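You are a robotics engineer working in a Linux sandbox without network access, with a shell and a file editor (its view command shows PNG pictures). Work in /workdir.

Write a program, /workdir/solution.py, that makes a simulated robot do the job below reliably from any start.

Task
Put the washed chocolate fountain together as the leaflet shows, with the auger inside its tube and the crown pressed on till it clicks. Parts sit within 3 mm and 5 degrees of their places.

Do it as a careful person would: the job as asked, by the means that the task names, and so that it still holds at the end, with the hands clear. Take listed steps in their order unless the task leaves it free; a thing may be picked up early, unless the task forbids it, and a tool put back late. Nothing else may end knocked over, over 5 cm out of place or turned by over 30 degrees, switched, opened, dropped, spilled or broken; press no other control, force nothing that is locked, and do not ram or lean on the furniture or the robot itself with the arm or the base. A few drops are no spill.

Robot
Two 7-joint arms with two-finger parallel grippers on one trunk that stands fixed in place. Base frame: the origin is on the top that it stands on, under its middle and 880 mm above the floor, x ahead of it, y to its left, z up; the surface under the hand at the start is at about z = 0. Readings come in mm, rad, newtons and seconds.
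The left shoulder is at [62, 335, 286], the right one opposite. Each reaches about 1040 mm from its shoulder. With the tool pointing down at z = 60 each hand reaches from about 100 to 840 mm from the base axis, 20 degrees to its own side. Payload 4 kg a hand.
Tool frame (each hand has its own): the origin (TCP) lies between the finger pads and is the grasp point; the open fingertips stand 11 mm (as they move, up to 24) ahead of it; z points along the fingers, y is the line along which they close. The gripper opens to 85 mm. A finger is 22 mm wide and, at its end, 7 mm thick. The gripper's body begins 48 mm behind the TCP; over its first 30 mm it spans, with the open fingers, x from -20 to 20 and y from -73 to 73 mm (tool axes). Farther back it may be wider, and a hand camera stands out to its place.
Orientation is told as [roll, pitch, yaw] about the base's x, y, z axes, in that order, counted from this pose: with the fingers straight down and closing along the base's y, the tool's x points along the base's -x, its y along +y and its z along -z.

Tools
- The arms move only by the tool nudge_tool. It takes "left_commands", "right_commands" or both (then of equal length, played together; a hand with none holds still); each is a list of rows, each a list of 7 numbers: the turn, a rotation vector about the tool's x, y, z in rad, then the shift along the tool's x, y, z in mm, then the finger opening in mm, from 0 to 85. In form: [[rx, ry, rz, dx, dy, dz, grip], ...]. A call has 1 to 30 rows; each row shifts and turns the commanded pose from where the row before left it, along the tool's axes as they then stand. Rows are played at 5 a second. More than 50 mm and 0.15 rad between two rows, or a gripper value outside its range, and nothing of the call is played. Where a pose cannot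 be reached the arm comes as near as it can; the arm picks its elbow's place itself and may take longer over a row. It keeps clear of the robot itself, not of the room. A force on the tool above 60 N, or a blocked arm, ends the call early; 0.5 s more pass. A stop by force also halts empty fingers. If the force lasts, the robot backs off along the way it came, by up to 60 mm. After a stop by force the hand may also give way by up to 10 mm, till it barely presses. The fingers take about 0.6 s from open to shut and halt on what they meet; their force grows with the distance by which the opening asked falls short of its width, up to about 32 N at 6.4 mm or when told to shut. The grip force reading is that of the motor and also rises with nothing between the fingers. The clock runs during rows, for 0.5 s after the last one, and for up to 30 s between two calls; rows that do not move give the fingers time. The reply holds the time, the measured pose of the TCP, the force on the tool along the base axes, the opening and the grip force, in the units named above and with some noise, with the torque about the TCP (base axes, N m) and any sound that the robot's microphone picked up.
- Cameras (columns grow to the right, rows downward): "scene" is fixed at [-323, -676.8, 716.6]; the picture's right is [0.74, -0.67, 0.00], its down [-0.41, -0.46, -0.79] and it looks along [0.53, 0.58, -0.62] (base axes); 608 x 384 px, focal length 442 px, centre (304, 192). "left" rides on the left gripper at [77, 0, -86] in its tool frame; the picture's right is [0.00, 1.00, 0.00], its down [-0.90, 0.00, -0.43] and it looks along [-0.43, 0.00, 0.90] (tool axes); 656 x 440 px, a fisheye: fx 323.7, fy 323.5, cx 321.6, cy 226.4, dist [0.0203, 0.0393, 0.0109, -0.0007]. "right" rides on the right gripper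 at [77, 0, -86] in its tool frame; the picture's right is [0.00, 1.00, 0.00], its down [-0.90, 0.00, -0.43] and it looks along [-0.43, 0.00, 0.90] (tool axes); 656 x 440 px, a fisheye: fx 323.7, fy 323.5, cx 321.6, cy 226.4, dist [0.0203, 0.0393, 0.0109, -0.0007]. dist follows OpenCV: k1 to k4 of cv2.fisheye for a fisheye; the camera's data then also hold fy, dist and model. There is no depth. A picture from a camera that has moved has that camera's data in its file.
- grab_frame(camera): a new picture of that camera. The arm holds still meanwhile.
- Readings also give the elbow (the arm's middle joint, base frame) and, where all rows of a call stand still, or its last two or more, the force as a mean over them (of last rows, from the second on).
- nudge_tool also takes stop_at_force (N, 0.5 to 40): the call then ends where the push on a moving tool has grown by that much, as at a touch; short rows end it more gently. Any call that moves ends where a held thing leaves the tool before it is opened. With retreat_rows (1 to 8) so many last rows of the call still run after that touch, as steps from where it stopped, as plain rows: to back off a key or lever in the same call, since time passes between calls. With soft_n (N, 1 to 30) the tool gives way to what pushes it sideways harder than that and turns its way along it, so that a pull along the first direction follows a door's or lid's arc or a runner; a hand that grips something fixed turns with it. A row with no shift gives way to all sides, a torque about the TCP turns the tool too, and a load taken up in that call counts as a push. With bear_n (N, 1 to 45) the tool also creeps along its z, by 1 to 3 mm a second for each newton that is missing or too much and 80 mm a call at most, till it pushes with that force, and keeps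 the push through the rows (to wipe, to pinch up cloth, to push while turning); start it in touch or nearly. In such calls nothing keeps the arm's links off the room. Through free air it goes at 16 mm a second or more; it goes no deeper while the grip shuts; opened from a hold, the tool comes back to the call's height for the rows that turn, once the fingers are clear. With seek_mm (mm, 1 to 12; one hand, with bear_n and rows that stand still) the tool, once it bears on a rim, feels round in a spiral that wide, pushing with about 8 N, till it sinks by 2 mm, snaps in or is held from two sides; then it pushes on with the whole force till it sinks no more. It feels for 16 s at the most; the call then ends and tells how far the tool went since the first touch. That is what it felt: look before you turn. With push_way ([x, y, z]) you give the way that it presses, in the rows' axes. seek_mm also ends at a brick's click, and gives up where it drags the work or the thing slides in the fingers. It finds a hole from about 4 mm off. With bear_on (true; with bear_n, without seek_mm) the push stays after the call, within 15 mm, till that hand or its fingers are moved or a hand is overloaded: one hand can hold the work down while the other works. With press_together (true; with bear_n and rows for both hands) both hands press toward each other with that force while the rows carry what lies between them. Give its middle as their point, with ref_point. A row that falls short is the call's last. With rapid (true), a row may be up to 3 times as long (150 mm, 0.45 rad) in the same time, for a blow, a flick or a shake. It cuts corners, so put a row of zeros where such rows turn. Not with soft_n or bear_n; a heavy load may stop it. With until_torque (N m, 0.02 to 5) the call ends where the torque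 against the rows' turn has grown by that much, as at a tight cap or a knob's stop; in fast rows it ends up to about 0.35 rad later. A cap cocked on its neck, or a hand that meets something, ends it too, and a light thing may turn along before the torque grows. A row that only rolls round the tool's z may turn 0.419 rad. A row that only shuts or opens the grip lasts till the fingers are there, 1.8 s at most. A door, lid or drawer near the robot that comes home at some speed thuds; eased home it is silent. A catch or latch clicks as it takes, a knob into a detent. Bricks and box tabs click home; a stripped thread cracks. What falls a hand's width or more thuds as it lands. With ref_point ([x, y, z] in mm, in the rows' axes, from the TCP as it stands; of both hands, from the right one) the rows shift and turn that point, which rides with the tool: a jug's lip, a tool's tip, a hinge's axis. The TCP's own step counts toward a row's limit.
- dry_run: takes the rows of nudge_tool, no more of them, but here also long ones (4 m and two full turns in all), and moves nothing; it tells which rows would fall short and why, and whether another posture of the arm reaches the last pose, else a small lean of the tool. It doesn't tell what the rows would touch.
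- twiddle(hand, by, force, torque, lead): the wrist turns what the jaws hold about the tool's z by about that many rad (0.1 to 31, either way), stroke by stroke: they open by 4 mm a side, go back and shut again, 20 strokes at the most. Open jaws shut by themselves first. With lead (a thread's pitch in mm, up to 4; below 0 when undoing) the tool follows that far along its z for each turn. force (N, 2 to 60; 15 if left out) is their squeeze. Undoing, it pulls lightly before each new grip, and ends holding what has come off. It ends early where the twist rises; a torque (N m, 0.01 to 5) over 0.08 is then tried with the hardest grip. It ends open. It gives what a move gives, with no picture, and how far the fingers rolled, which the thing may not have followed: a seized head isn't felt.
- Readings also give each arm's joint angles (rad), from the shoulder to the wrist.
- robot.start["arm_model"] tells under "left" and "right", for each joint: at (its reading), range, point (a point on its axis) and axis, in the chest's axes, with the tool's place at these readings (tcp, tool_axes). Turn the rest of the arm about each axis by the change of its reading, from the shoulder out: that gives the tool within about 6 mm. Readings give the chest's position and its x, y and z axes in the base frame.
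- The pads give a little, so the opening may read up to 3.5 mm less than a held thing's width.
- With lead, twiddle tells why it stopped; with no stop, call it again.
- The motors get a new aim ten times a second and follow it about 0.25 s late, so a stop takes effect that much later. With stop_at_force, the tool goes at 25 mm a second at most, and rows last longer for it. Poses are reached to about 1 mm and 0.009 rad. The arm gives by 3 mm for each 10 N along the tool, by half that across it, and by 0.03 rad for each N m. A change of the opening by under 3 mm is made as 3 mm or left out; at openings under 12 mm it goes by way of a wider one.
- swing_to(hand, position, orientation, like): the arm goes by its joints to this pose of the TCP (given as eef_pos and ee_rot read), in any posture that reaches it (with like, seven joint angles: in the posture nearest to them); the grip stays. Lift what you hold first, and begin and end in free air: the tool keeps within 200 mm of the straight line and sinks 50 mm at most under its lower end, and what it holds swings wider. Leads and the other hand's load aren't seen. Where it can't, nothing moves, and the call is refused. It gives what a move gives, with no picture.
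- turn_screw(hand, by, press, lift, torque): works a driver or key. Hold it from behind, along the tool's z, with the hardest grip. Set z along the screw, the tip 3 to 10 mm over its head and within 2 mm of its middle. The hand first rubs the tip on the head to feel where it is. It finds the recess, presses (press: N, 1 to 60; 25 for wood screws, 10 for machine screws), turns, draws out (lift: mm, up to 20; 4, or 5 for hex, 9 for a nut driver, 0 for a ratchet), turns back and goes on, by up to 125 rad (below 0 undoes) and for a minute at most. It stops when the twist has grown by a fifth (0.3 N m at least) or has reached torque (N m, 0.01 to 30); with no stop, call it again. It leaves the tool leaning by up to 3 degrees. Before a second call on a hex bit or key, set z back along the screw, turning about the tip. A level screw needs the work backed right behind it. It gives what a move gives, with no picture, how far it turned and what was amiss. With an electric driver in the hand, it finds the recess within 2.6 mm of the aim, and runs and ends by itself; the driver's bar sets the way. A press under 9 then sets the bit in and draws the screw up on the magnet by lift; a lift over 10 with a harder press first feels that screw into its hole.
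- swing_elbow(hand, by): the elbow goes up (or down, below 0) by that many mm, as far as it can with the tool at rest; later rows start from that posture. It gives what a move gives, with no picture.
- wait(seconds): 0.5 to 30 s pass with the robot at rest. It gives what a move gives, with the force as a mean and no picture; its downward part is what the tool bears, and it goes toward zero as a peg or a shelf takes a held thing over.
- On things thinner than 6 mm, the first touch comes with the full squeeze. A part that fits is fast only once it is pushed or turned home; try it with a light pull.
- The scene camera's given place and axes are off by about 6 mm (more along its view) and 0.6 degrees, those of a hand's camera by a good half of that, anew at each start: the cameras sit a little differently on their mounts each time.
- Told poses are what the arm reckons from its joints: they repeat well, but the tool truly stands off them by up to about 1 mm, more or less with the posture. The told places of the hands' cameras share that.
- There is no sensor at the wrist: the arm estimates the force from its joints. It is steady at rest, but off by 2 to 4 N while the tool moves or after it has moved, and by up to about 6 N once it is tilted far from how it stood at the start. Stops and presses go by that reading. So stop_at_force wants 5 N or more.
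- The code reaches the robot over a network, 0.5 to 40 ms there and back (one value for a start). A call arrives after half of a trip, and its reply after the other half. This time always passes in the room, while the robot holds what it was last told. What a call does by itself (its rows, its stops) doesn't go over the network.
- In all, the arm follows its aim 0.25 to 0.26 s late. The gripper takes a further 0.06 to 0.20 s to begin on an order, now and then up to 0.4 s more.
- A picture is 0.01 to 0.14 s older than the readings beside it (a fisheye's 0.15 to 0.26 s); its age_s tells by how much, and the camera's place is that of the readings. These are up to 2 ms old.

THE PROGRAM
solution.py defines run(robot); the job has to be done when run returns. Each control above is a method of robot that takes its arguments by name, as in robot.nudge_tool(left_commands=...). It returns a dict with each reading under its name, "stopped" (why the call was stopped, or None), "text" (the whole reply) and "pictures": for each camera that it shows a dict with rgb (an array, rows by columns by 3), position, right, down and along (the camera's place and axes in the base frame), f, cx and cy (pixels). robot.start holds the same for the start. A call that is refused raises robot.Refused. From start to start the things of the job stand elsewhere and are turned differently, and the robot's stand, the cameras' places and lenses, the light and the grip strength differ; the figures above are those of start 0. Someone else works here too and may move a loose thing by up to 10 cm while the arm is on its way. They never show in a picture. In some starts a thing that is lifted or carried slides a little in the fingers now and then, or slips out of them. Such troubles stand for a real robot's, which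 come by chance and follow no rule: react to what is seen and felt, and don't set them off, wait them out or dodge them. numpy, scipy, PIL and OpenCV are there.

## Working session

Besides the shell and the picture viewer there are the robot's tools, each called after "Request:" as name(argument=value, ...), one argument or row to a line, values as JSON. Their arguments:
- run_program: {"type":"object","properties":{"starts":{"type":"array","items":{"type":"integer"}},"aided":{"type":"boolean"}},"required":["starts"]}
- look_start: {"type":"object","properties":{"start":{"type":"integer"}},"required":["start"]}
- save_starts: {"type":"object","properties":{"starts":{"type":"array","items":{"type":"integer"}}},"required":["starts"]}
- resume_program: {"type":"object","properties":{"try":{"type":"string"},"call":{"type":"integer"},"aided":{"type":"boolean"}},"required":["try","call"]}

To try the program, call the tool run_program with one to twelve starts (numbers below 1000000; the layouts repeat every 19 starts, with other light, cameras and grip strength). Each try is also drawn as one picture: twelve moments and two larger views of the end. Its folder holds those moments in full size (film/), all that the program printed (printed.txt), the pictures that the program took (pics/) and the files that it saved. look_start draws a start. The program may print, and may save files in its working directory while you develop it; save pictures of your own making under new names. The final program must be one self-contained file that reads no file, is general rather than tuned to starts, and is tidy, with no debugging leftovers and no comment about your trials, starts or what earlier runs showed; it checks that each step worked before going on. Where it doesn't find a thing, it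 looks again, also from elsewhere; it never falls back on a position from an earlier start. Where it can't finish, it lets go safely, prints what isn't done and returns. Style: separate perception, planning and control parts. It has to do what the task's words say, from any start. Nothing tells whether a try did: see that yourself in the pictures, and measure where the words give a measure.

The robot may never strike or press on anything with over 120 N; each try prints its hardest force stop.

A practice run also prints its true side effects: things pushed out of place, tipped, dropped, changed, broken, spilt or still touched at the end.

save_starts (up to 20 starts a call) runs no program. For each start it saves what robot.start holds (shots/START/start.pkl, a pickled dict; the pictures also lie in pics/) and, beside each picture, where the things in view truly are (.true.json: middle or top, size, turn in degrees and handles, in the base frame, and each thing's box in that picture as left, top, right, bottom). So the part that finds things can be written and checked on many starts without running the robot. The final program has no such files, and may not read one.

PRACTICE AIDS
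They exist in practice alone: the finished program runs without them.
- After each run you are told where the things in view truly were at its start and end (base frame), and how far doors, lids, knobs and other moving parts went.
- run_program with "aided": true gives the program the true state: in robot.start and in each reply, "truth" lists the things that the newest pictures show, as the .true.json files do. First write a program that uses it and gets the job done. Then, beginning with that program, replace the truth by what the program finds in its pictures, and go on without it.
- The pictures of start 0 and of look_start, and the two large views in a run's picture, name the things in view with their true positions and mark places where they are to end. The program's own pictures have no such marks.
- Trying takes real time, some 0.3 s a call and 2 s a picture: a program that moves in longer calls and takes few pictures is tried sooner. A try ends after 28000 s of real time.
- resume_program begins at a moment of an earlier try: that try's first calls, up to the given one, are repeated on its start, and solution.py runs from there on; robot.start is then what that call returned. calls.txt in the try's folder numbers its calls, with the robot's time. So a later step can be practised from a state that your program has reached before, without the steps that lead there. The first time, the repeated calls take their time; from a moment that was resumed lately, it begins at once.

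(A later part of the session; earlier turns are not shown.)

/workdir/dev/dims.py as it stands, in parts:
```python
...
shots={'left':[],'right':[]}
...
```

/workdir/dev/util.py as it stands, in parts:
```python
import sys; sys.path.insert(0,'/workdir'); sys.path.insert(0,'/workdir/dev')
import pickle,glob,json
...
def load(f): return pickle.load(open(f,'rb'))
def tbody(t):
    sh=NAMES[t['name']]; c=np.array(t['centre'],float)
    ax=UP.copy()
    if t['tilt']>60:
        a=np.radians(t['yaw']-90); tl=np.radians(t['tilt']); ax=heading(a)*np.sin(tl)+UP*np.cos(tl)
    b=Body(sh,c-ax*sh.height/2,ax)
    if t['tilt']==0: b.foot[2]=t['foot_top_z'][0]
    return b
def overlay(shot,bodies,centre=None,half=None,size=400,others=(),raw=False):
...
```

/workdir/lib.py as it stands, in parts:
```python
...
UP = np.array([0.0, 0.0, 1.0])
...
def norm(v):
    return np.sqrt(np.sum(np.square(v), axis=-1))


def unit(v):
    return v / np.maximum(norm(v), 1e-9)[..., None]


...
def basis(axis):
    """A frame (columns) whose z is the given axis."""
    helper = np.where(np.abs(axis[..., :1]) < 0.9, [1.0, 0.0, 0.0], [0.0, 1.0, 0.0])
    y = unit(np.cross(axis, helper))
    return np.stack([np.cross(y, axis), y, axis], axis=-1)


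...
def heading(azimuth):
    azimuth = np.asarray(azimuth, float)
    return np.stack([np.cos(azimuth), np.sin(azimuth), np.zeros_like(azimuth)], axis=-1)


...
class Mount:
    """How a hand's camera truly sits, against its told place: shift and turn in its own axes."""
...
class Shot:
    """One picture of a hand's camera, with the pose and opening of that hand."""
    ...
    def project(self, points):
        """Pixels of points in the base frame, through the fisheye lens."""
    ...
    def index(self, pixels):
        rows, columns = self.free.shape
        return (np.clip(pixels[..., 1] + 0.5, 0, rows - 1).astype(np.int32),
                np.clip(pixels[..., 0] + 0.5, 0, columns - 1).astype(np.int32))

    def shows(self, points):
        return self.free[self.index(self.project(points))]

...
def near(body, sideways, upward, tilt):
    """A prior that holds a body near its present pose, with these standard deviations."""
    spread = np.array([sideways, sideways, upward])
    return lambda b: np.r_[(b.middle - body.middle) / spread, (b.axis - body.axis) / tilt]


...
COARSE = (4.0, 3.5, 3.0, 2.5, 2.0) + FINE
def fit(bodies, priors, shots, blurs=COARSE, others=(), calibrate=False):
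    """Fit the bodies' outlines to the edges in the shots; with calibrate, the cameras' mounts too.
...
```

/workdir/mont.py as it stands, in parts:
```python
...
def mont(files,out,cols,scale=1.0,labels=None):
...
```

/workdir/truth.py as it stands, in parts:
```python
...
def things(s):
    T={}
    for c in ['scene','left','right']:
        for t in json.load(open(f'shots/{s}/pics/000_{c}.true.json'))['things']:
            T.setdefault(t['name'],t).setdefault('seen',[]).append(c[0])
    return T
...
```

```bash
cd /workdir && head -80 runs/008_start6/printed.txt; cat mont.py truth.py; ls shots/6 shots/6/pics; cat shots/6/pics/*left.true.json | head -60
```

```text
left legs 2 dq 0.8 qerr [-0.    0.01  0.01 -0.   -0.01 -0.01  0.01] perr [-0.1  0.2 -0.1] sim 4.0 wall 3.6
right legs 1 dq 0.28 qerr [ 0.15 -0.01  0.16  0.01 -0.01 -0.    0.02] perr [-0.2 -0.   0. ] sim 1.4 wall 1.7
fountain motor base plan 0.21
left legs 2 dq 1.36 qerr [ 0.03 -0.    0.04  0.   -0.01  0.    0.  ] perr [-0.3   0.29  0.08] sim 7.5 wall 5.7
   [shot 1 left t=12.3]
fountain motor base plan 0.05
left legs 1 dq 1.97 qerr [-0.04 -0.02 -0.06  0.    0.03 -0.02 -0.03] perr [-0.23 -0.   -0.21] sim 6.9 wall 6.7
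   [shot 2 left t=19.2]
fountain motor base plan 0.05
left legs 1 dq 1.39 qerr [-0.01 -0.01 -0.02  0.    0.01 -0.01 -0.  ] perr [-0.2  -0.12  0.11] sim 5.2 wall 4.6
   [shot 3 left t=24.4]
fountain crown plan 0.05
left legs 1 dq 3.07 qerr [ 0.21 -0.01  0.22  0.01 -0.01 -0.    0.01] perr [-0.2  -0.16 -0.39] sim 10.7 wall 10.5
   [shot 4 left t=35.1]
fountain crown plan 0.05
left legs 1 dq 1.06 qerr [-0.    0.   -0.01  0.    0.   -0.01 -0.  ] perr [ 0.08 -0.3  -0.39] sim 4.2 wall 4.1
   [shot 5 left t=39.3]
fountain crown plan 0.19
left legs 2 dq 2.48 qerr [ 0.   -0.   -0.    0.01  0.   -0.    0.  ] perr [0.   0.18 0.49] sim 9.1 wall 12.4
   [shot 6 left t=48.4]
small fountain tier plan 0.73
left legs 2 dq 4.28 qerr [ 0. -0. -0.  0. -0. -0. -0.] perr [ 0.2  -0.61  0.12] sim 24.1 wall 29.8
   [shot 7 left t=72.5]
small fountain tier plan 0.04
left legs 1 dq 2.52 qerr [ 0.   -0.03  0.04  0.   -0.05 -0.03  0.07] perr [-0.32  0.7   0.21] sim 8.2 wall 10.3
   [shot 8 left t=80.7]
small fountain tier plan 0.19
left legs 2 dq 2.79 qerr [ 0.  0. -0. -0.  0.  0. -0.] perr [ 0.16 -0.27  0.59] sim 10.8 wall 13.9
   [shot 9 left t=91.5]
spacer collar plan 0.24
left legs 2 dq 4.13 qerr [-0.01 -0.04 -0.04  0.    0.03  0.02 -0.05] perr [ 0.4  -0.21  0.38] sim 14.5 wall 19.1
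   [shot 10 left t=106.0]
spacer collar plan 0.04
left legs 1 dq 1.09 qerr [-0.03 -0.02 -0.05 -0.    0.03 -0.01 -0.04] perr [ 0.48 -0.1  -0.29] sim 4.7 wall 6.9
   [shot 11 left t=110.7]
spacer collar plan 0.04
left legs 1 dq 1.21 qerr [-0.02 -0.01 -0.02 -0.    0.01 -0.   -0.01] perr [ 0.1   0.38 -0.09] sim 4.6 wall 6.6
   [shot 12 left t=115.3]
large fountain tier plan 0.17
left legs 2 dq 2.14 qerr [ 0.01 -0.01  0.01  0.   -0.01  0.    0.01] perr [0.2  0.19 0.48] sim 8.9 wall 13.2
   [shot 13 left t=124.2]
large fountain tier plan 0.06
left legs 1 dq 0.89 qerr [-0.01  0.01 -0.01  0.    0.01 -0.   -0.01] perr [-0.01  0.11  0.09] sim 3.4 wall 4.8
   [shot 14 left t=127.6]
large fountain tier plan 0.05
left legs 1 dq 2.21 qerr [ 0.   -0.02  0.02 -0.   -0.02  0.01  0.02] perr [-0.4   0.38  0.21] sim 8.2 wall 13.1
   [shot 15 left t=135.8]
middle fountain tier plan 0.05
left legs 1 dq 2.42 qerr [-0.    0.   -0.01 -0.    0.01  0.   -0.01] perr [-0.7   0.29  0.12] sim 8.8 wall 17.3
   [shot 16 left t=144.6]
middle fountain tier plan 0.19
left legs 2 dq 2.14 qerr [ 0.    0.01  0.   -0.   -0.   -0.    0.01] perr [ 0.44 -0.2  -0.09] sim 8.2 wall 13.1
   [shot 17 left t=152.8]
middle fountain tier plan 0.44
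left legs 3 dq 3.9 qerr [-0.   -0.   -0.01 -0.    0.01  0.   -0.01] perr [ 0.3   0.18 -0.31] sim 14.9 wall 22.2
   [shot 18 left t=167.7]
left legs 3 dq 1.45 qerr [ 0.01  0.03  0.04 -0.   -0.03 -0.01  0.04] perr [-0.   0.3  0.1] sim 12.4 wall 18.2
fountain motor base plan 0.71
the right arm refused a swing: it found no way there; nothing moved
fountain motor base plan 0.49
right legs 3 dq 1.77 qerr [-0.04 -0.01 -0.06 -0.01  0.03 -0.   -0.02] perr [ 0.57  0.6  -0.21] sim 9.7 wall 16.2
   [shot 19 right t=197.8]
fountain motor base plan 0.04
right legs 1 dq 1.15 qerr [-0.02  0.   -0.02 -0.    0.01  0.   -0.01] perr [ 0.3  -0.02 -0.29] sim 4.4 wall 5.0
   [shot 20 right t=202.2]
fountain bowl plan 0.06
right legs 1 dq 2.78 qerr [ 0.    0.    0.    0.   -0.01 -0.    0.01] perr [-0.1   0.19 -0.32] sim 9.1 wall 9.0
   [shot 21 right t=211.3]
fountain bowl plan 0.06
right legs 1 dq 1.65 qerr [ 0.01 -0.    0.01  0.   -0.   -0.   -0.  ] perr [-0.02  0.1   0.21] sim 6.0 wall 4.9
   [shot 22 right t=217.3]
fountain bowl plan 0.06
right legs 1 dq 1.32 qerr [-0.02  0.   -0.03 -0.    0.02 -0.   -0.03] perr [-0.3  -0.02  0.11] sim 4.9 wall 3.6
   [shot 23 right t=222.2]
fountain auger plan 0.17
right legs 2 dq 2.67 qerr [-0. -0. -0.  0.  0.  0. -0.] perr [ 0.1  -0.32  0.14] sim 9.6 wall 9.6
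   [shot 24 right t=231.8]
fountain auger plan 0.05
right legs 1 dq 1.62 qerr [-0.07  0.04 -0.02  0.   -0.02 -0.03  0.06] perr [-0.14 -0.   -0.17] sim 6.0 wall 4.6
   [shot 25 right t=237.8]
import sys,cv2,numpy as np
def mont(files,out,cols,scale=1.0,labels=None):
    ims=[cv2.imread(f) if isinstance(f,str) else f for f in files]
    ims=[cv2.resize(i,None,fx=scale,fy=scale,interpolation=cv2.INTER_AREA if scale<1 else cv2.INTER_CUBIC) for i in ims]
    h=max(i.shape[0] for i in ims);w=max(i.shape[1] for i in ims)
    rows=(len(ims)+cols-1)//cols
    M=np.zeros((rows*h,cols*w,3),np.uint8)
    for k,i in enumerate(ims):
        r,c=divmod(k,cols);M[r*h:r*h+i.shape[0],c*w:c*w+i.shape[1]]=i
        if labels: cv2.putText(M,str(labels[k]),(c*w+4,r*h+16),0,0.5,(0,255,255),1,cv2.LINE_AA)
    cv2.imwrite(out,M)
if __name__=='__main__':
    mont(sys.argv[4:],sys.argv[1],int(sys.argv[2]),float(sys.argv[3]),[f.split('/')[-1][:-4] for f in sys.argv[4:]])
import json,glob
def things(s):
    T={}
    for c in ['scene','left','right']:
        for t in json.load(open(f'shots/{s}/pics/000_{c}.true.json'))['things']:
            T.setdefault(t['name'],t).setdefault('seen',[]).append(c[0])
    return T
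if __name__=='__main__':
  import pickle
  for s in range(19):
    T=things(s)
    d=pickle.load(open(f'shots/{s}/start.pkl','rb'))
    print('==',s,d['left_eef_pos'],d['right_eef_pos'],d['chest position'],d['pictures']['scene']['position'])
    for n in sorted(T):
        t=T[n]
        if 'fountain' in n or 'spacer' in n:
            print('  ',n.replace('fountain ','').ljust(18),[int(x) for x in t['centre']],[int(x) for x in t['size']],int(t['yaw']),t['tilt'],''.join(t['seen']))
    print('   others:',[(n,[int(x) for x in T[n]['centre']]) for n in T if not('fountain' in n or 'spacer' in n)])
shots/6:
pics
start.pkl

shots/6/pics:
000_left.json
000_left.png
000_left.true.json
000_right.json
000_right.png
000_right.true.json
000_scene.json
000_scene.png
000_scene.true.json
{"time_s": 0.0, "things": [{"name": "fountain motor base", "centre": [269.0, 70.0, 40.0], "size": [140.0, 140.0, 80.0], "yaw": -70.0, "tilt": 0, "foot_top_z": [0.0, 80.0], "box": [116, 83, 230, 202]}, {"name": "fountain bowl", "centre": [250.0, -122.0, 16.0], "size": [168.0, 164.0, 32.0], "yaw": 2.0, "tilt": 0, "foot_top_z": [0.0, 32.0], "box": [9, 75, 112, 203]}, {"name": "fountain auger", "centre": [261.0, -392.0, 76.0], "size": [24.0, 24.0, 135.0], "yaw": -89.0, "tilt": 0, "foot_top_z": [8.0, 143.0], "box": [-86, 156, -30, 189]}, {"name": "fountain tube", "centre": [361.0, -280.0, 71.0], "size": [33.0, 33.0, 142.0], "yaw": 10.0, "tilt": 0, "foot_top_z": [0.0, 142.0], "box": [-51, 202, 29, 262]}, {"name": "spacer collar", "centre": [226.0, 462.0, 18.0], "size": [42.0, 42.0, 20.0], "yaw": 87.0, "tilt": 0, "foot_top_z": [8.0, 28.0], "box": [457, 97, 495, 134]}, {"name": "large fountain tier", "centre": [342.0, 418.0, 23.0], "size": [120.0, 114.0, 30.0], "yaw": -88.0, "tilt": 0, "foot_top_z": [8.0, 38.0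], "box": [390, 152, 473, 235]}, {"name": "middle fountain tier", "centre": [359.0, 258.0, 23.0], "size": [96.0, 91.0, 30.0], "yaw": -88.0, "tilt": 0, "foot_top_z": [8.0, 38.0], "box": [281, 172, 353, 239]}, {"name": "small fountain tier", "centre": [207.0, 352.0, 23.0], "size": [72.0, 68.0, 30.0], "yaw": -93.0, "tilt": 0, "foot_top_z": [8.0, 38.0], "box": [363, 63, 423, 123]}, {"name": "fountain crown", "centre": [267.0, 223.0, 20.0], "size": [50.0, 50.0, 23.0], "yaw": -12.0, "tilt": 0, "foot_top_z": [8.0, 31.0], "box": [266, 120, 309, 163]}, {"name": "beaker", "centre": [400.0, -510.0, 55.0], "size": [90.0, 90.0, 110.0], "yaw": -90.0, "tilt": 0, "foot_top_z": [0.0, 110.0], "box": [-87, 213, -30, 280]}, {"name": "highball glass", "centre": [430.0, -640.0, 73.0], "size": [64.0, 64.0, 145.0], "yaw": -90.0, "tilt": 0, "foot_top_z": [0.0, 145.0], "box": [-87, 230, -56, 271]}, {"name": "probe thermometer", "centre": [277.0, -623.0, 9.0], "size": [205.0, 34.0, 18.0], "yaw": -86.0, "tilt": 0, "foot_top_z": [0.0, 18.0]}, {"name": "probe thermometer power button", "centre": [282.0, -704.0, 22.0], "handles": [[282.0, -704.0, 26.0]], "moves": "slides", "axis": [0.0, 0.0, -1.0], "now": -0.0, "shut_open": [0.0, 4.0]}, {"name": "hardness meter", "centre": [197.0, -623.0, 9.0], "size": [205.0, 34.0, 18.0], "yaw": -93.0, "tilt": 0, "foot_top_z": [0.0, 18.0], "box": [-83, 136, -77, 144]}, {"name": "hardness meter power button", "centre": [193.0, -704.0, 22.0], "handles": [[193.0, -704.0, 26.0]], "moves": "slides", "axis": [0.0, 0.0, -1.0], "now": -0.0, "shut_open": [0.0, 4.0]}, {"name": "fountain peg board", "centre": [306.0, -391.0, 14.0], "size": [90.0, 170.0, 28.0], "yaw": -89.0, "tilt": 0, "foot_top_z": [0.0, 28.0], "box": [-58, 133, 5, 225]}]}
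```

View /workdir/start0/pics/000_scene.png

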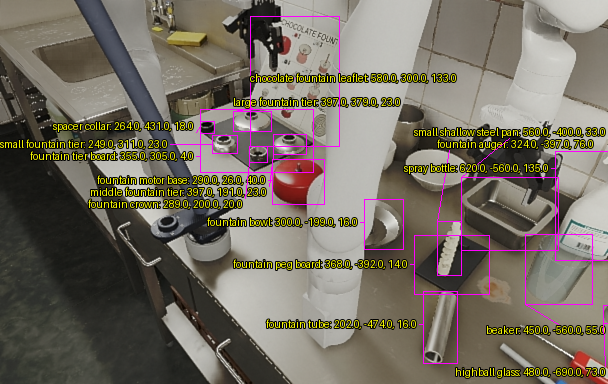

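```bash
cd /workdir && cat > dev/d8.py <<'EOF'
from util import *
def shots_of(run, M=None):
    M=M or {'left':Mount(),'right':Mount()}
    out=[]
    for f in sorted(glob.glob(f'runs/{run}/shot*.pkl')):
        p=load(f); s=Shot(p['picture'],M[p['side']],p['tcp'],p['tool'],p['opening']); s.side=p['side']; s.name=f[-7:-4]; s.rec=p; out.append(s)
    return out,M
if __name__=='__main__':
    S,M=shots_of('008_start6')
    mont([np.ascontiguousarray(s.picture['rgb'][...,::-1]) for s in S[:18]][::2],'v/a.png',3,0.9,[s.name for s in S[:18]][::2])
    ims=[]
    for s in S[18:27]:
        im=np.ascontiguousarray(s.picture['rgb'][...,::-1]).copy(); im[~s.free]=im[~s.free]//2+np.array([0,60,0],np.uint8); ims.append(im)
    mont(ims,'v/b.png',3,0.9,[s.name for s in S[18:27]])
EOF
python3 dev/d8.py
```

```text
(no output)
```

View /workdir/v/a.png

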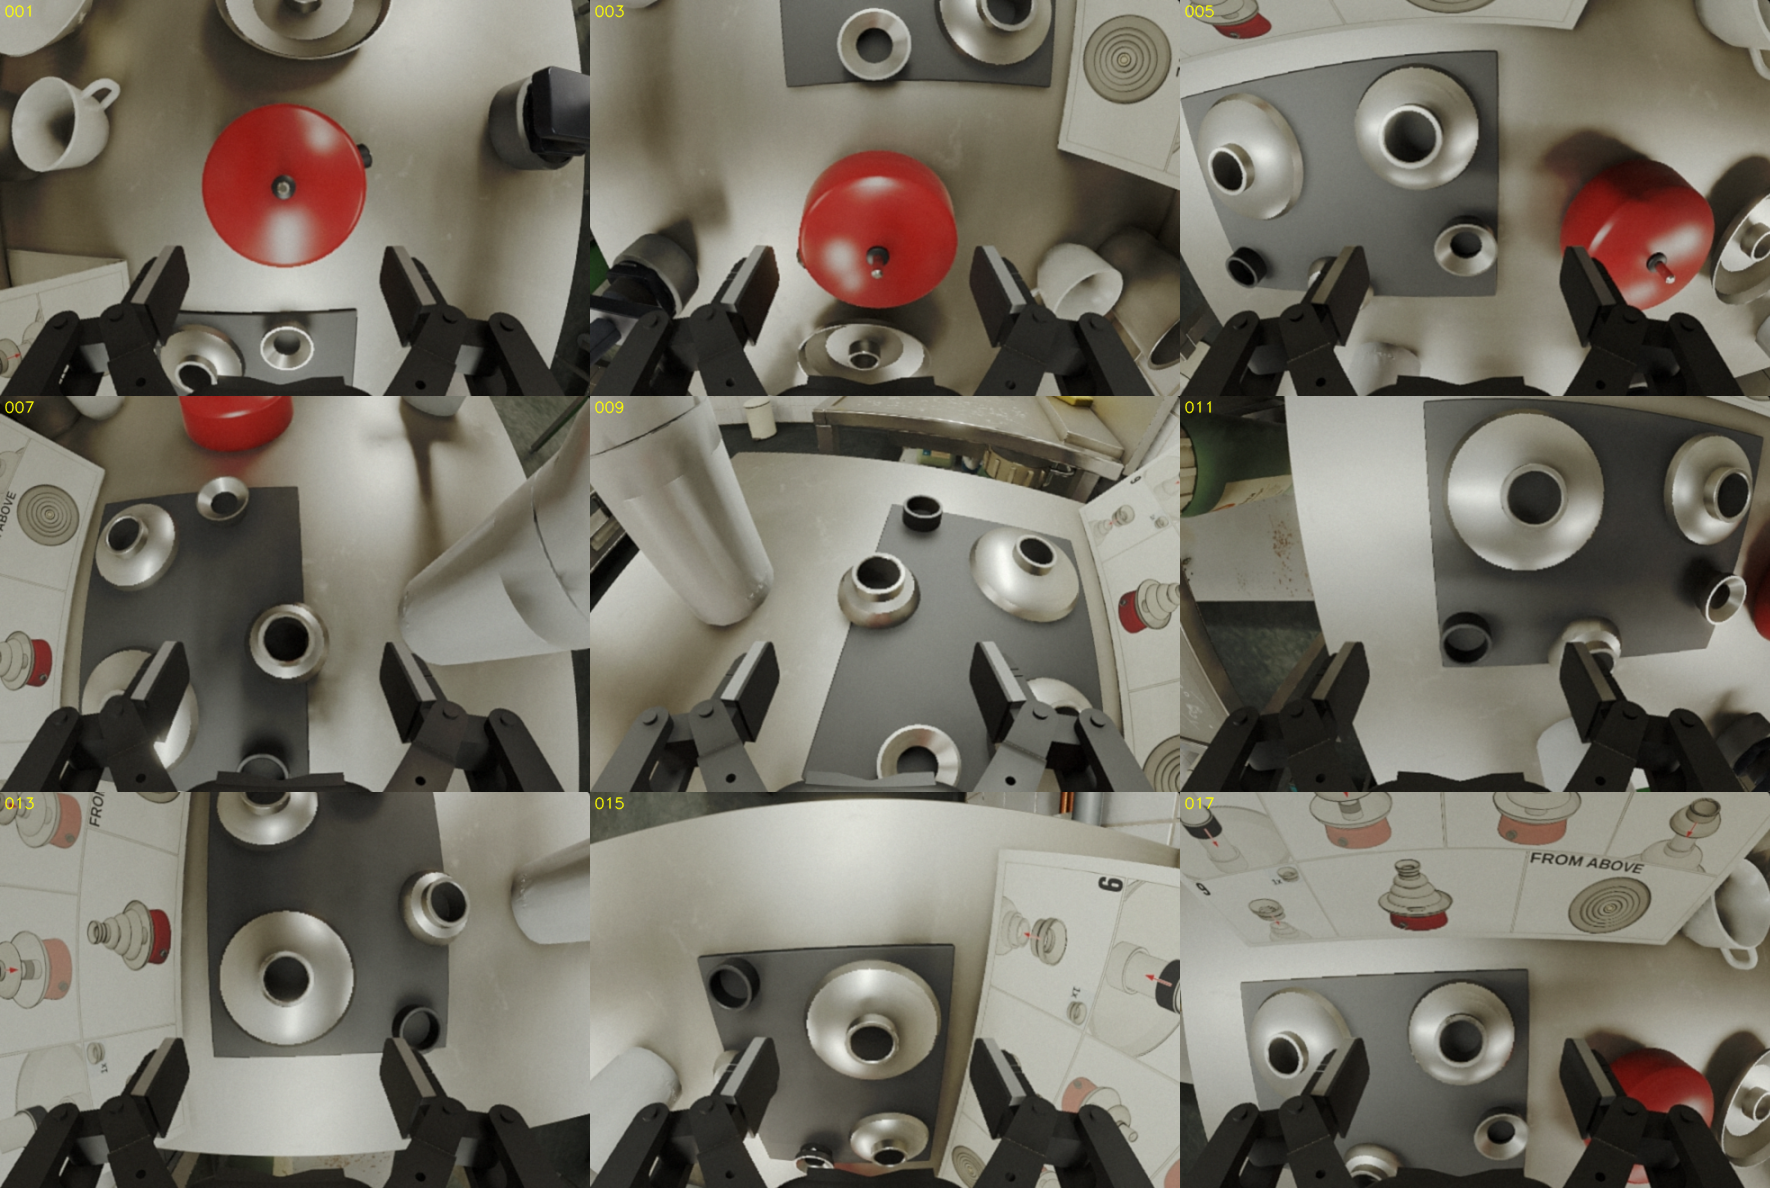

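View /workdir/v/b.png

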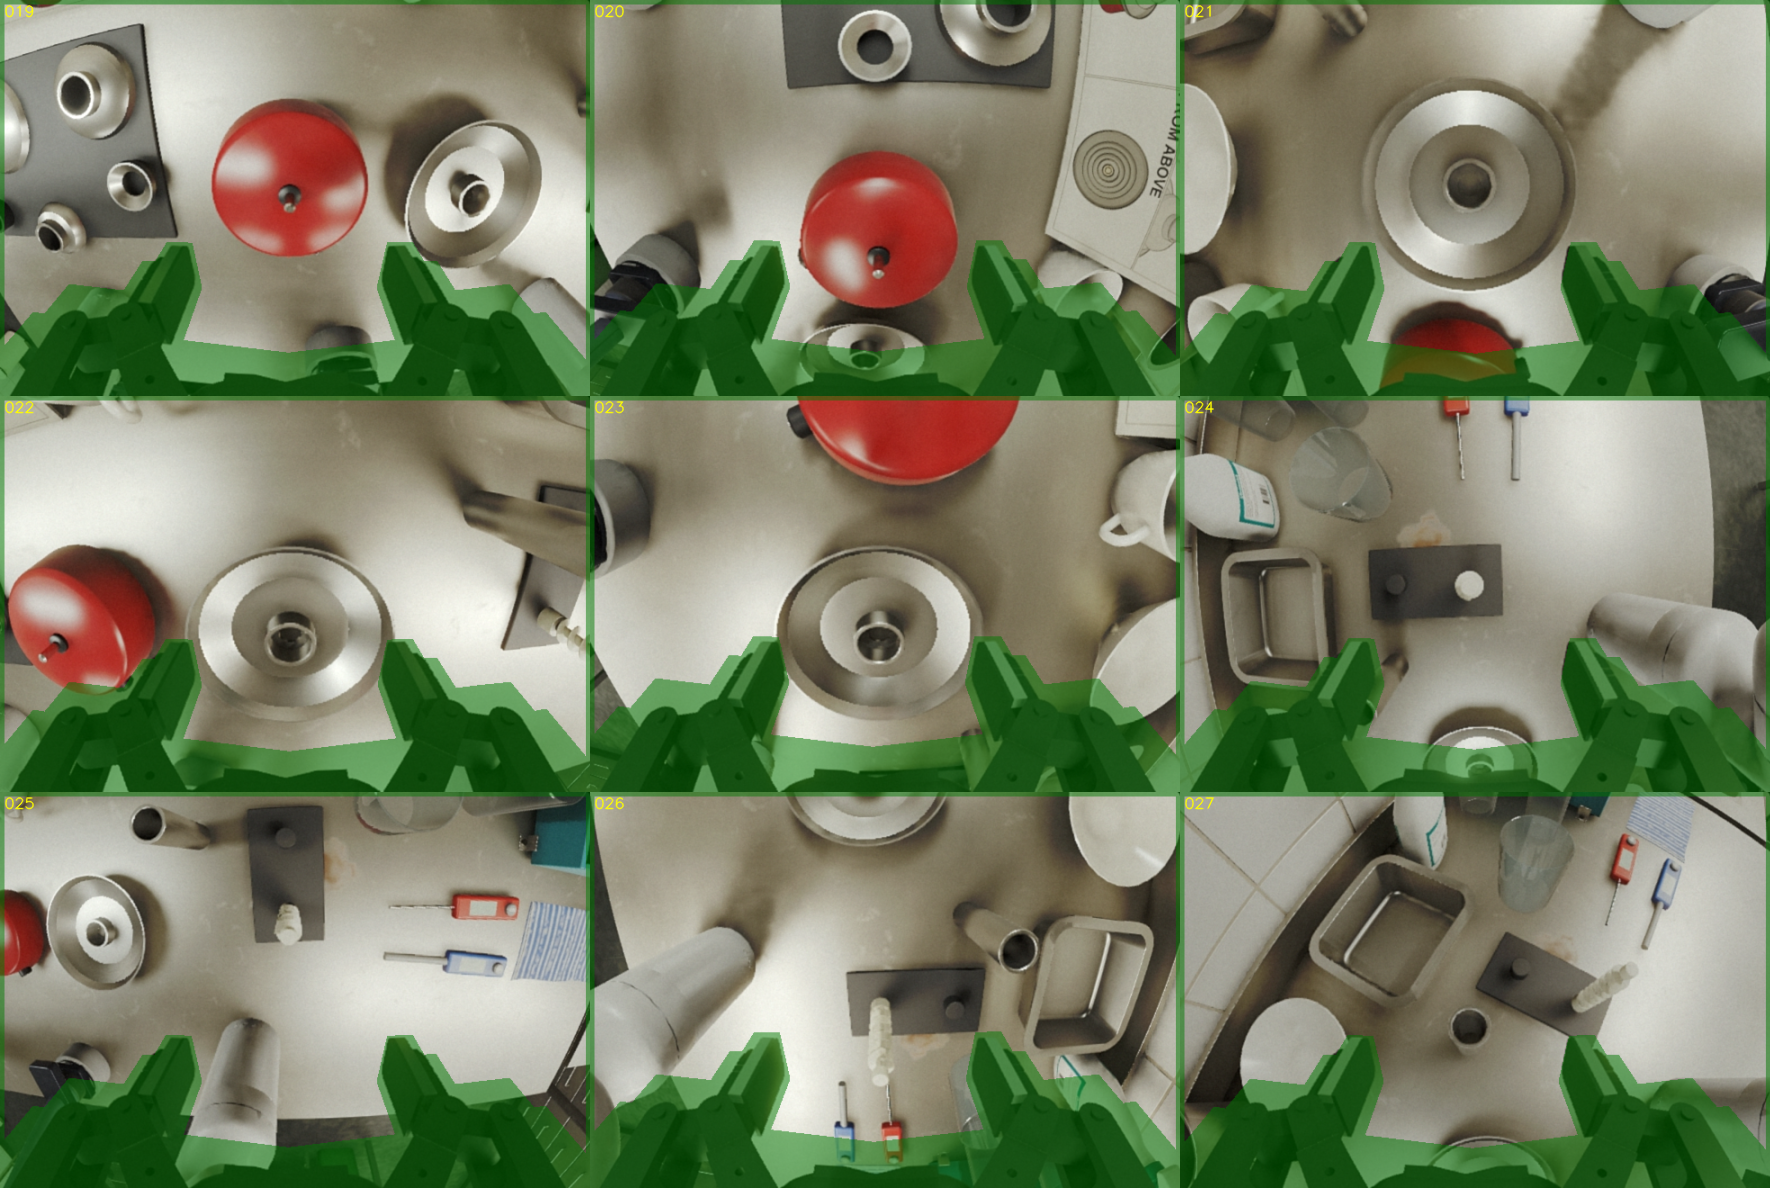

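```bash
cd /workdir && cat > dev/scan.py <<'EOF'
from d8 import *
def calibrated(run='008_start6',start=6,verbose=True):
    S,M=shots_of(run); T=TR.things(start); B={n:tbody(T[n]) for n in NAMES}
    res={}
    for side,names in (('left',['fountain motor base','spacer collar','large fountain tier','middle fountain tier','small fountain tier','fountain crown']),('right',['fountain bowl','fountain tube','fountain auger','fountain motor base'])):
        bs=[B[n] for n in names]; pr=[near(b,0.35,0.1,0.001) for b in bs]
        ss=[s for s in S if s.side==side]
        out=fit(bs,pr,ss,(6,6,5,5)+COARSE,calibrate=True)
        if verbose: print(side,M[side].error*[1,1,1,57,57,57])
        for n,b,o in zip(names,bs,out):
            if verbose: print('  ',n,o.foot-b.foot,round(o.score,2))
            res[side,n]=o
    return S,M,res
def scan(body,shots,others,rmax,zmax,step=0.25,maxd=330):
    rs=np.arange(2,rmax,step); zs=np.arange(-4,zmax,step); acc=np.zeros((len(zs),len(rs))); cnt=np.zeros_like(acc)
    az=np.linspace(0,2*np.pi,48,endpoint=False); Fm=basis(body.axis)
    for s in shots:
        d=norm(body.middle-s.eye)
        if d>maxd or not s.shows(body.middle): continue
        for a in az:
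            P=body.foot+(rs[None,:,None]*heading(a)+zs[:,None,None]*UP)@Fm.T
            P=P.astype(np.float32)
            px=s.project(P); t=unit(s.project(P+(0.5*heading(a+np.pi/2)@Fm.T).astype(np.float32))-px)
            gu=cv2.remap(s.grad_u,px.astype(np.float32),None,cv2.INTER_LINEAR); gv=cv2.remap(s.grad_v,px.astype(np.float32),None,cv2.INTER_LINEAR)
            g=np.sqrt(np.mean((gu*t[...,1:2]-gv*t[...,0:1])**2,axis=2))
            ok=s.free[s.index(px)]
            acc+=ok*np.sqrt(g); cnt+=ok
    return rs,zs,acc/np.maximum(cnt,1)
if __name__=='__main__':
    S,M,res=calibrated()
    ims=[]
    for (side,n),b in res.items():
        if n in ('fountain tube','fountain auger') or (side=='right' and 'base' in n): continue
        rs,zs,A=scan(b,[s for s in S if s.side==side],[],b.shape.radius+6,b.shape.height+6)
        k=10 if b.shape.radius<62 else 8
        im=cv2.applyColorMap((255*np.clip((A-np.percentile(A,5))/(A.max()-np.percentile(A,5)),0,1)).astype(np.uint8),cv2.COLORMAP_INFERNO)
        im=cv2.resize(im,None,fx=k/4,fy=k/4,interpolation=cv2.INTER_CUBIC)
        pts=((b.shape.corners-[rs[0],zs[0]])*k+k/8).astype(np.int32); cv2.polylines(im,[pts],True,(0,255,0),1)
        ims.append(im[::-1].copy())
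        from scipy.ndimage import maximum_filter
        pk=np.argwhere((A==maximum_filter(A,9))); pk=sorted(pk,key=lambda p:-A[tuple(p)])[:9]
        print(n,[(float(rs[j]),float(zs[i]),round(float(A[i,j]),2)) for i,j in pk])
    mont(ims[1:],'v/a.png',2); cv2.imwrite('v/b.png',ims[0])
EOF
time python3 dev/scan.py
```

```text
left [ 2.99  2.1  -1.43 -0.05 -0.   -0.17]
   fountain motor base [-0.09 -1.2  -0.05] 0.24
   spacer collar [-0.32  0.35 -0.08] 0.6
   large fountain tier [-0.44  0.4   0.28] 0.55
   middle fountain tier [ 0.31  0.68 -0.08] 0.4
   small fountain tier [-0.01  0.26 -0.23] 0.46
   fountain crown [-0.07 -0.02  0.01] 0.61
right [ 2.23  1.55 -2.8  -0.28 -0.41  0.25]
   fountain bowl [ 0.27 -0.25  0.16] 0.49
   fountain tube [ 0.35 -0.09 -0.06] 0.54
   fountain auger [ 0.38 -0.1   0.05] 0.53
   fountain motor base [ 0.13 -0.48 -0.14] 0.3
fountain motor base [(3.75, 78.25, 3.96), (8.75, 53.75, 3.49), (64.5, 49.25, 3.39), (2.0, 46.5, 2.86), (4.25, 60.5, 2.84), (4.0, 68.25, 2.64), (4.5, 70.75, 2.64), (7.0, 65.25, 2.42), (8.25, 67.0, 2.39)]
spacer collar [(17.25, 19.25, 3.41), (18.75, 16.5, 3.28), (19.75, -3.25, 2.55), (24.5, 7.75, 2.15), (14.5, 6.0, 2.07), (24.5, -4.0, 1.72), (11.0, -1.0, 1.55), (9.0, 0.5, 1.53), (5.25, -2.0, 1.5)]
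large fountain tier [(17.0, 30.0, 4.2), (17.25, 28.0, 4.06), (55.75, 8.0, 3.19), (20.5, 28.75, 3.07), (21.75, 20.0, 2.97), (18.5, 17.5, 2.82), (2.0, -2.0, 2.36), (6.5, 4.75, 2.28), (18.0, 3.75, 2.27)]
middle fountain tier [(17.0, 29.25, 4.89), (44.75, 8.75, 3.8), (21.25, 30.25, 3.38), (21.75, 20.5, 3.23), (46.5, -1.0, 2.66), (15.75, 6.0, 2.3), (16.25, -2.0, 2.16), (9.5, 1.25, 2.09), (8.5, -1.25, 2.09)]
small fountain tier [(17.0, 28.75, 5.46), (29.5, 15.25, 3.48), (22.25, 21.0, 3.33), (18.75, 14.0, 2.76), (34.0, 7.25, 2.55), (36.5, 1.75, 2.53), (2.75, -3.5, 2.51), (2.75, 3.0, 2.51), (7.5, -3.5, 2.31)]
fountain crown [(25.25, 22.25, 4.44), (13.0, 12.5, 4.24), (22.5, 22.25, 3.7), (21.25, 0.0, 2.3), (2.0, 28.75, 2.26), (6.5, -4.0, 2.21), (25.5, -4.0, 2.17), (4.25, 25.0, 2.09), (26.5, 1.5, 1.95)]
fountain bowl [(17.0, 23.75, 4.93), (76.0, 20.75, 4.43), (51.0, 5.0, 3.99), (18.0, 18.75, 3.77), (81.75, 33.25, 3.43), (20.0, 20.5, 3.37), (19.0, 1.0, 3.25), (20.75, 22.75, 3.24), (16.0, 36.75, 2.75)]
real	0m16.696s
user	0m16.681s
sys	0m0.444s
```

View /workdir/v/a.png

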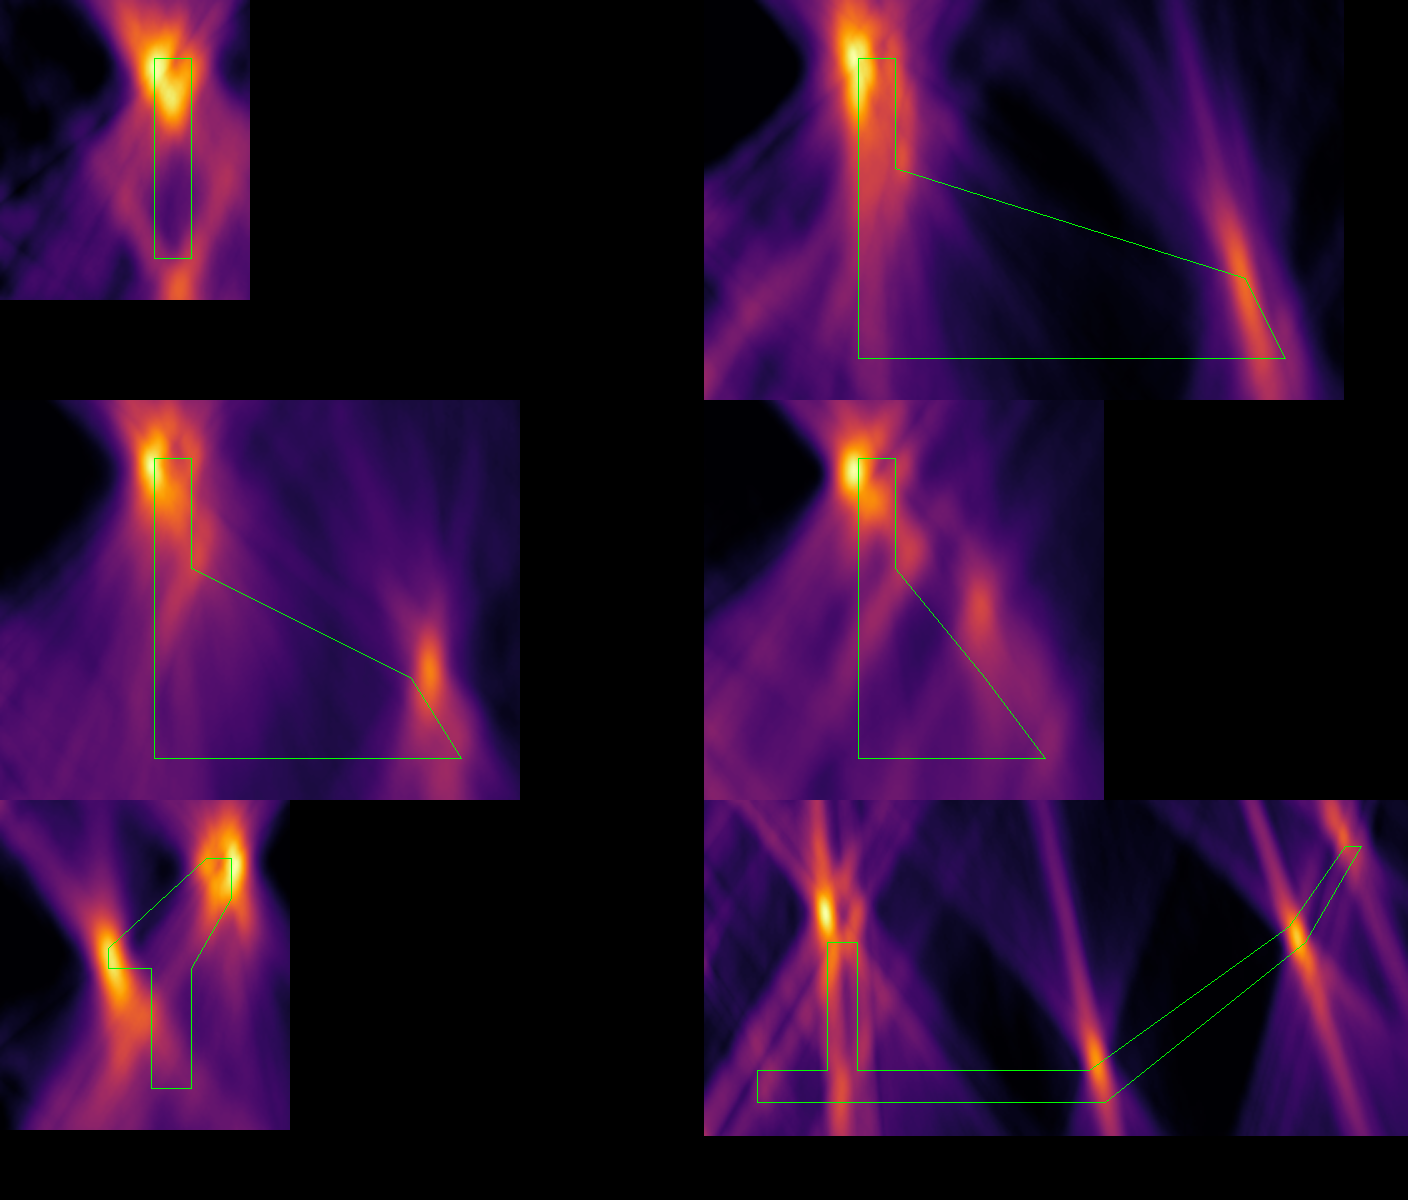

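```bash
cd /workdir && cat > /tmp/cu.py <<'EOF'
import sys; sys.path.insert(0,'/workdir/dev')
from dims import *
ims=[]
for (side,n),b in res.items():
    if side=='right' and 'base' in n: continue
    ss=[s for s in shots[side] if s.name[:-1]==n.replace(' ','_')]
    print(n,[s.name for s in ss])
    for s in ss[-2:]: ims.append(overlay(s,[b],b.middle,max(b.shape.radius,b.shape.height/2)*1.2,330,raw=True))
mont(ims,'v/a.png',6)
EOF
python3 /tmp/cu.py
```

```text
4.20427942276001 [ 2.61  1.75 -3.66  0.1  -0.34 -0.05]
fountain motor base [-0.7  -0.44 -0.49] 0.31
spacer collar [-0.47  0.52 -0.04] 0.6
large fountain tier [0.65 0.46 0.07] 0.45
middle fountain tier [-0.06  0.28 -0.22] 0.4
small fountain tier [-0.21  0.27  0.05] 0.45
fountain crown [ 0.07 -0.4   0.53] 0.58
1.189711093902588 [ 1.06  0.88 -1.3  -0.19 -0.16 -0.43]
fountain bowl [-0.11 -0.85 -0.35] 0.43
fountain tube [ 0.04 -1.11 -0.11] 0.59
fountain auger [-0.48 -0.33  0.03] 0.57
fountain motor base [0.46 1.13 0.21] 0.33
fountain motor base ['fountain_motor_base0', 'fountain_motor_base1', 'fountain_motor_base2']
spacer collar ['spacer_collar0', 'spacer_collar1', 'spacer_collar2']
large fountain tier ['large_fountain_tier0', 'large_fountain_tier1']
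middle fountain tier ['middle_fountain_tier0', 'middle_fountain_tier1']
small fountain tier ['small_fountain_tier0', 'small_fountain_tier1', 'small_fountain_tier2']
fountain crown ['fountain_crown0', 'fountain_crown1', 'fountain_crown2']
fountain bowl ['fountain_bowl0', 'fountain_bowl1', 'fountain_bowl2']
fountain tube ['fountain_tube0', 'fountain_tube1', 'fountain_tube2']
fountain auger ['fountain_auger0', 'fountain_auger1', 'fountain_auger2']
```

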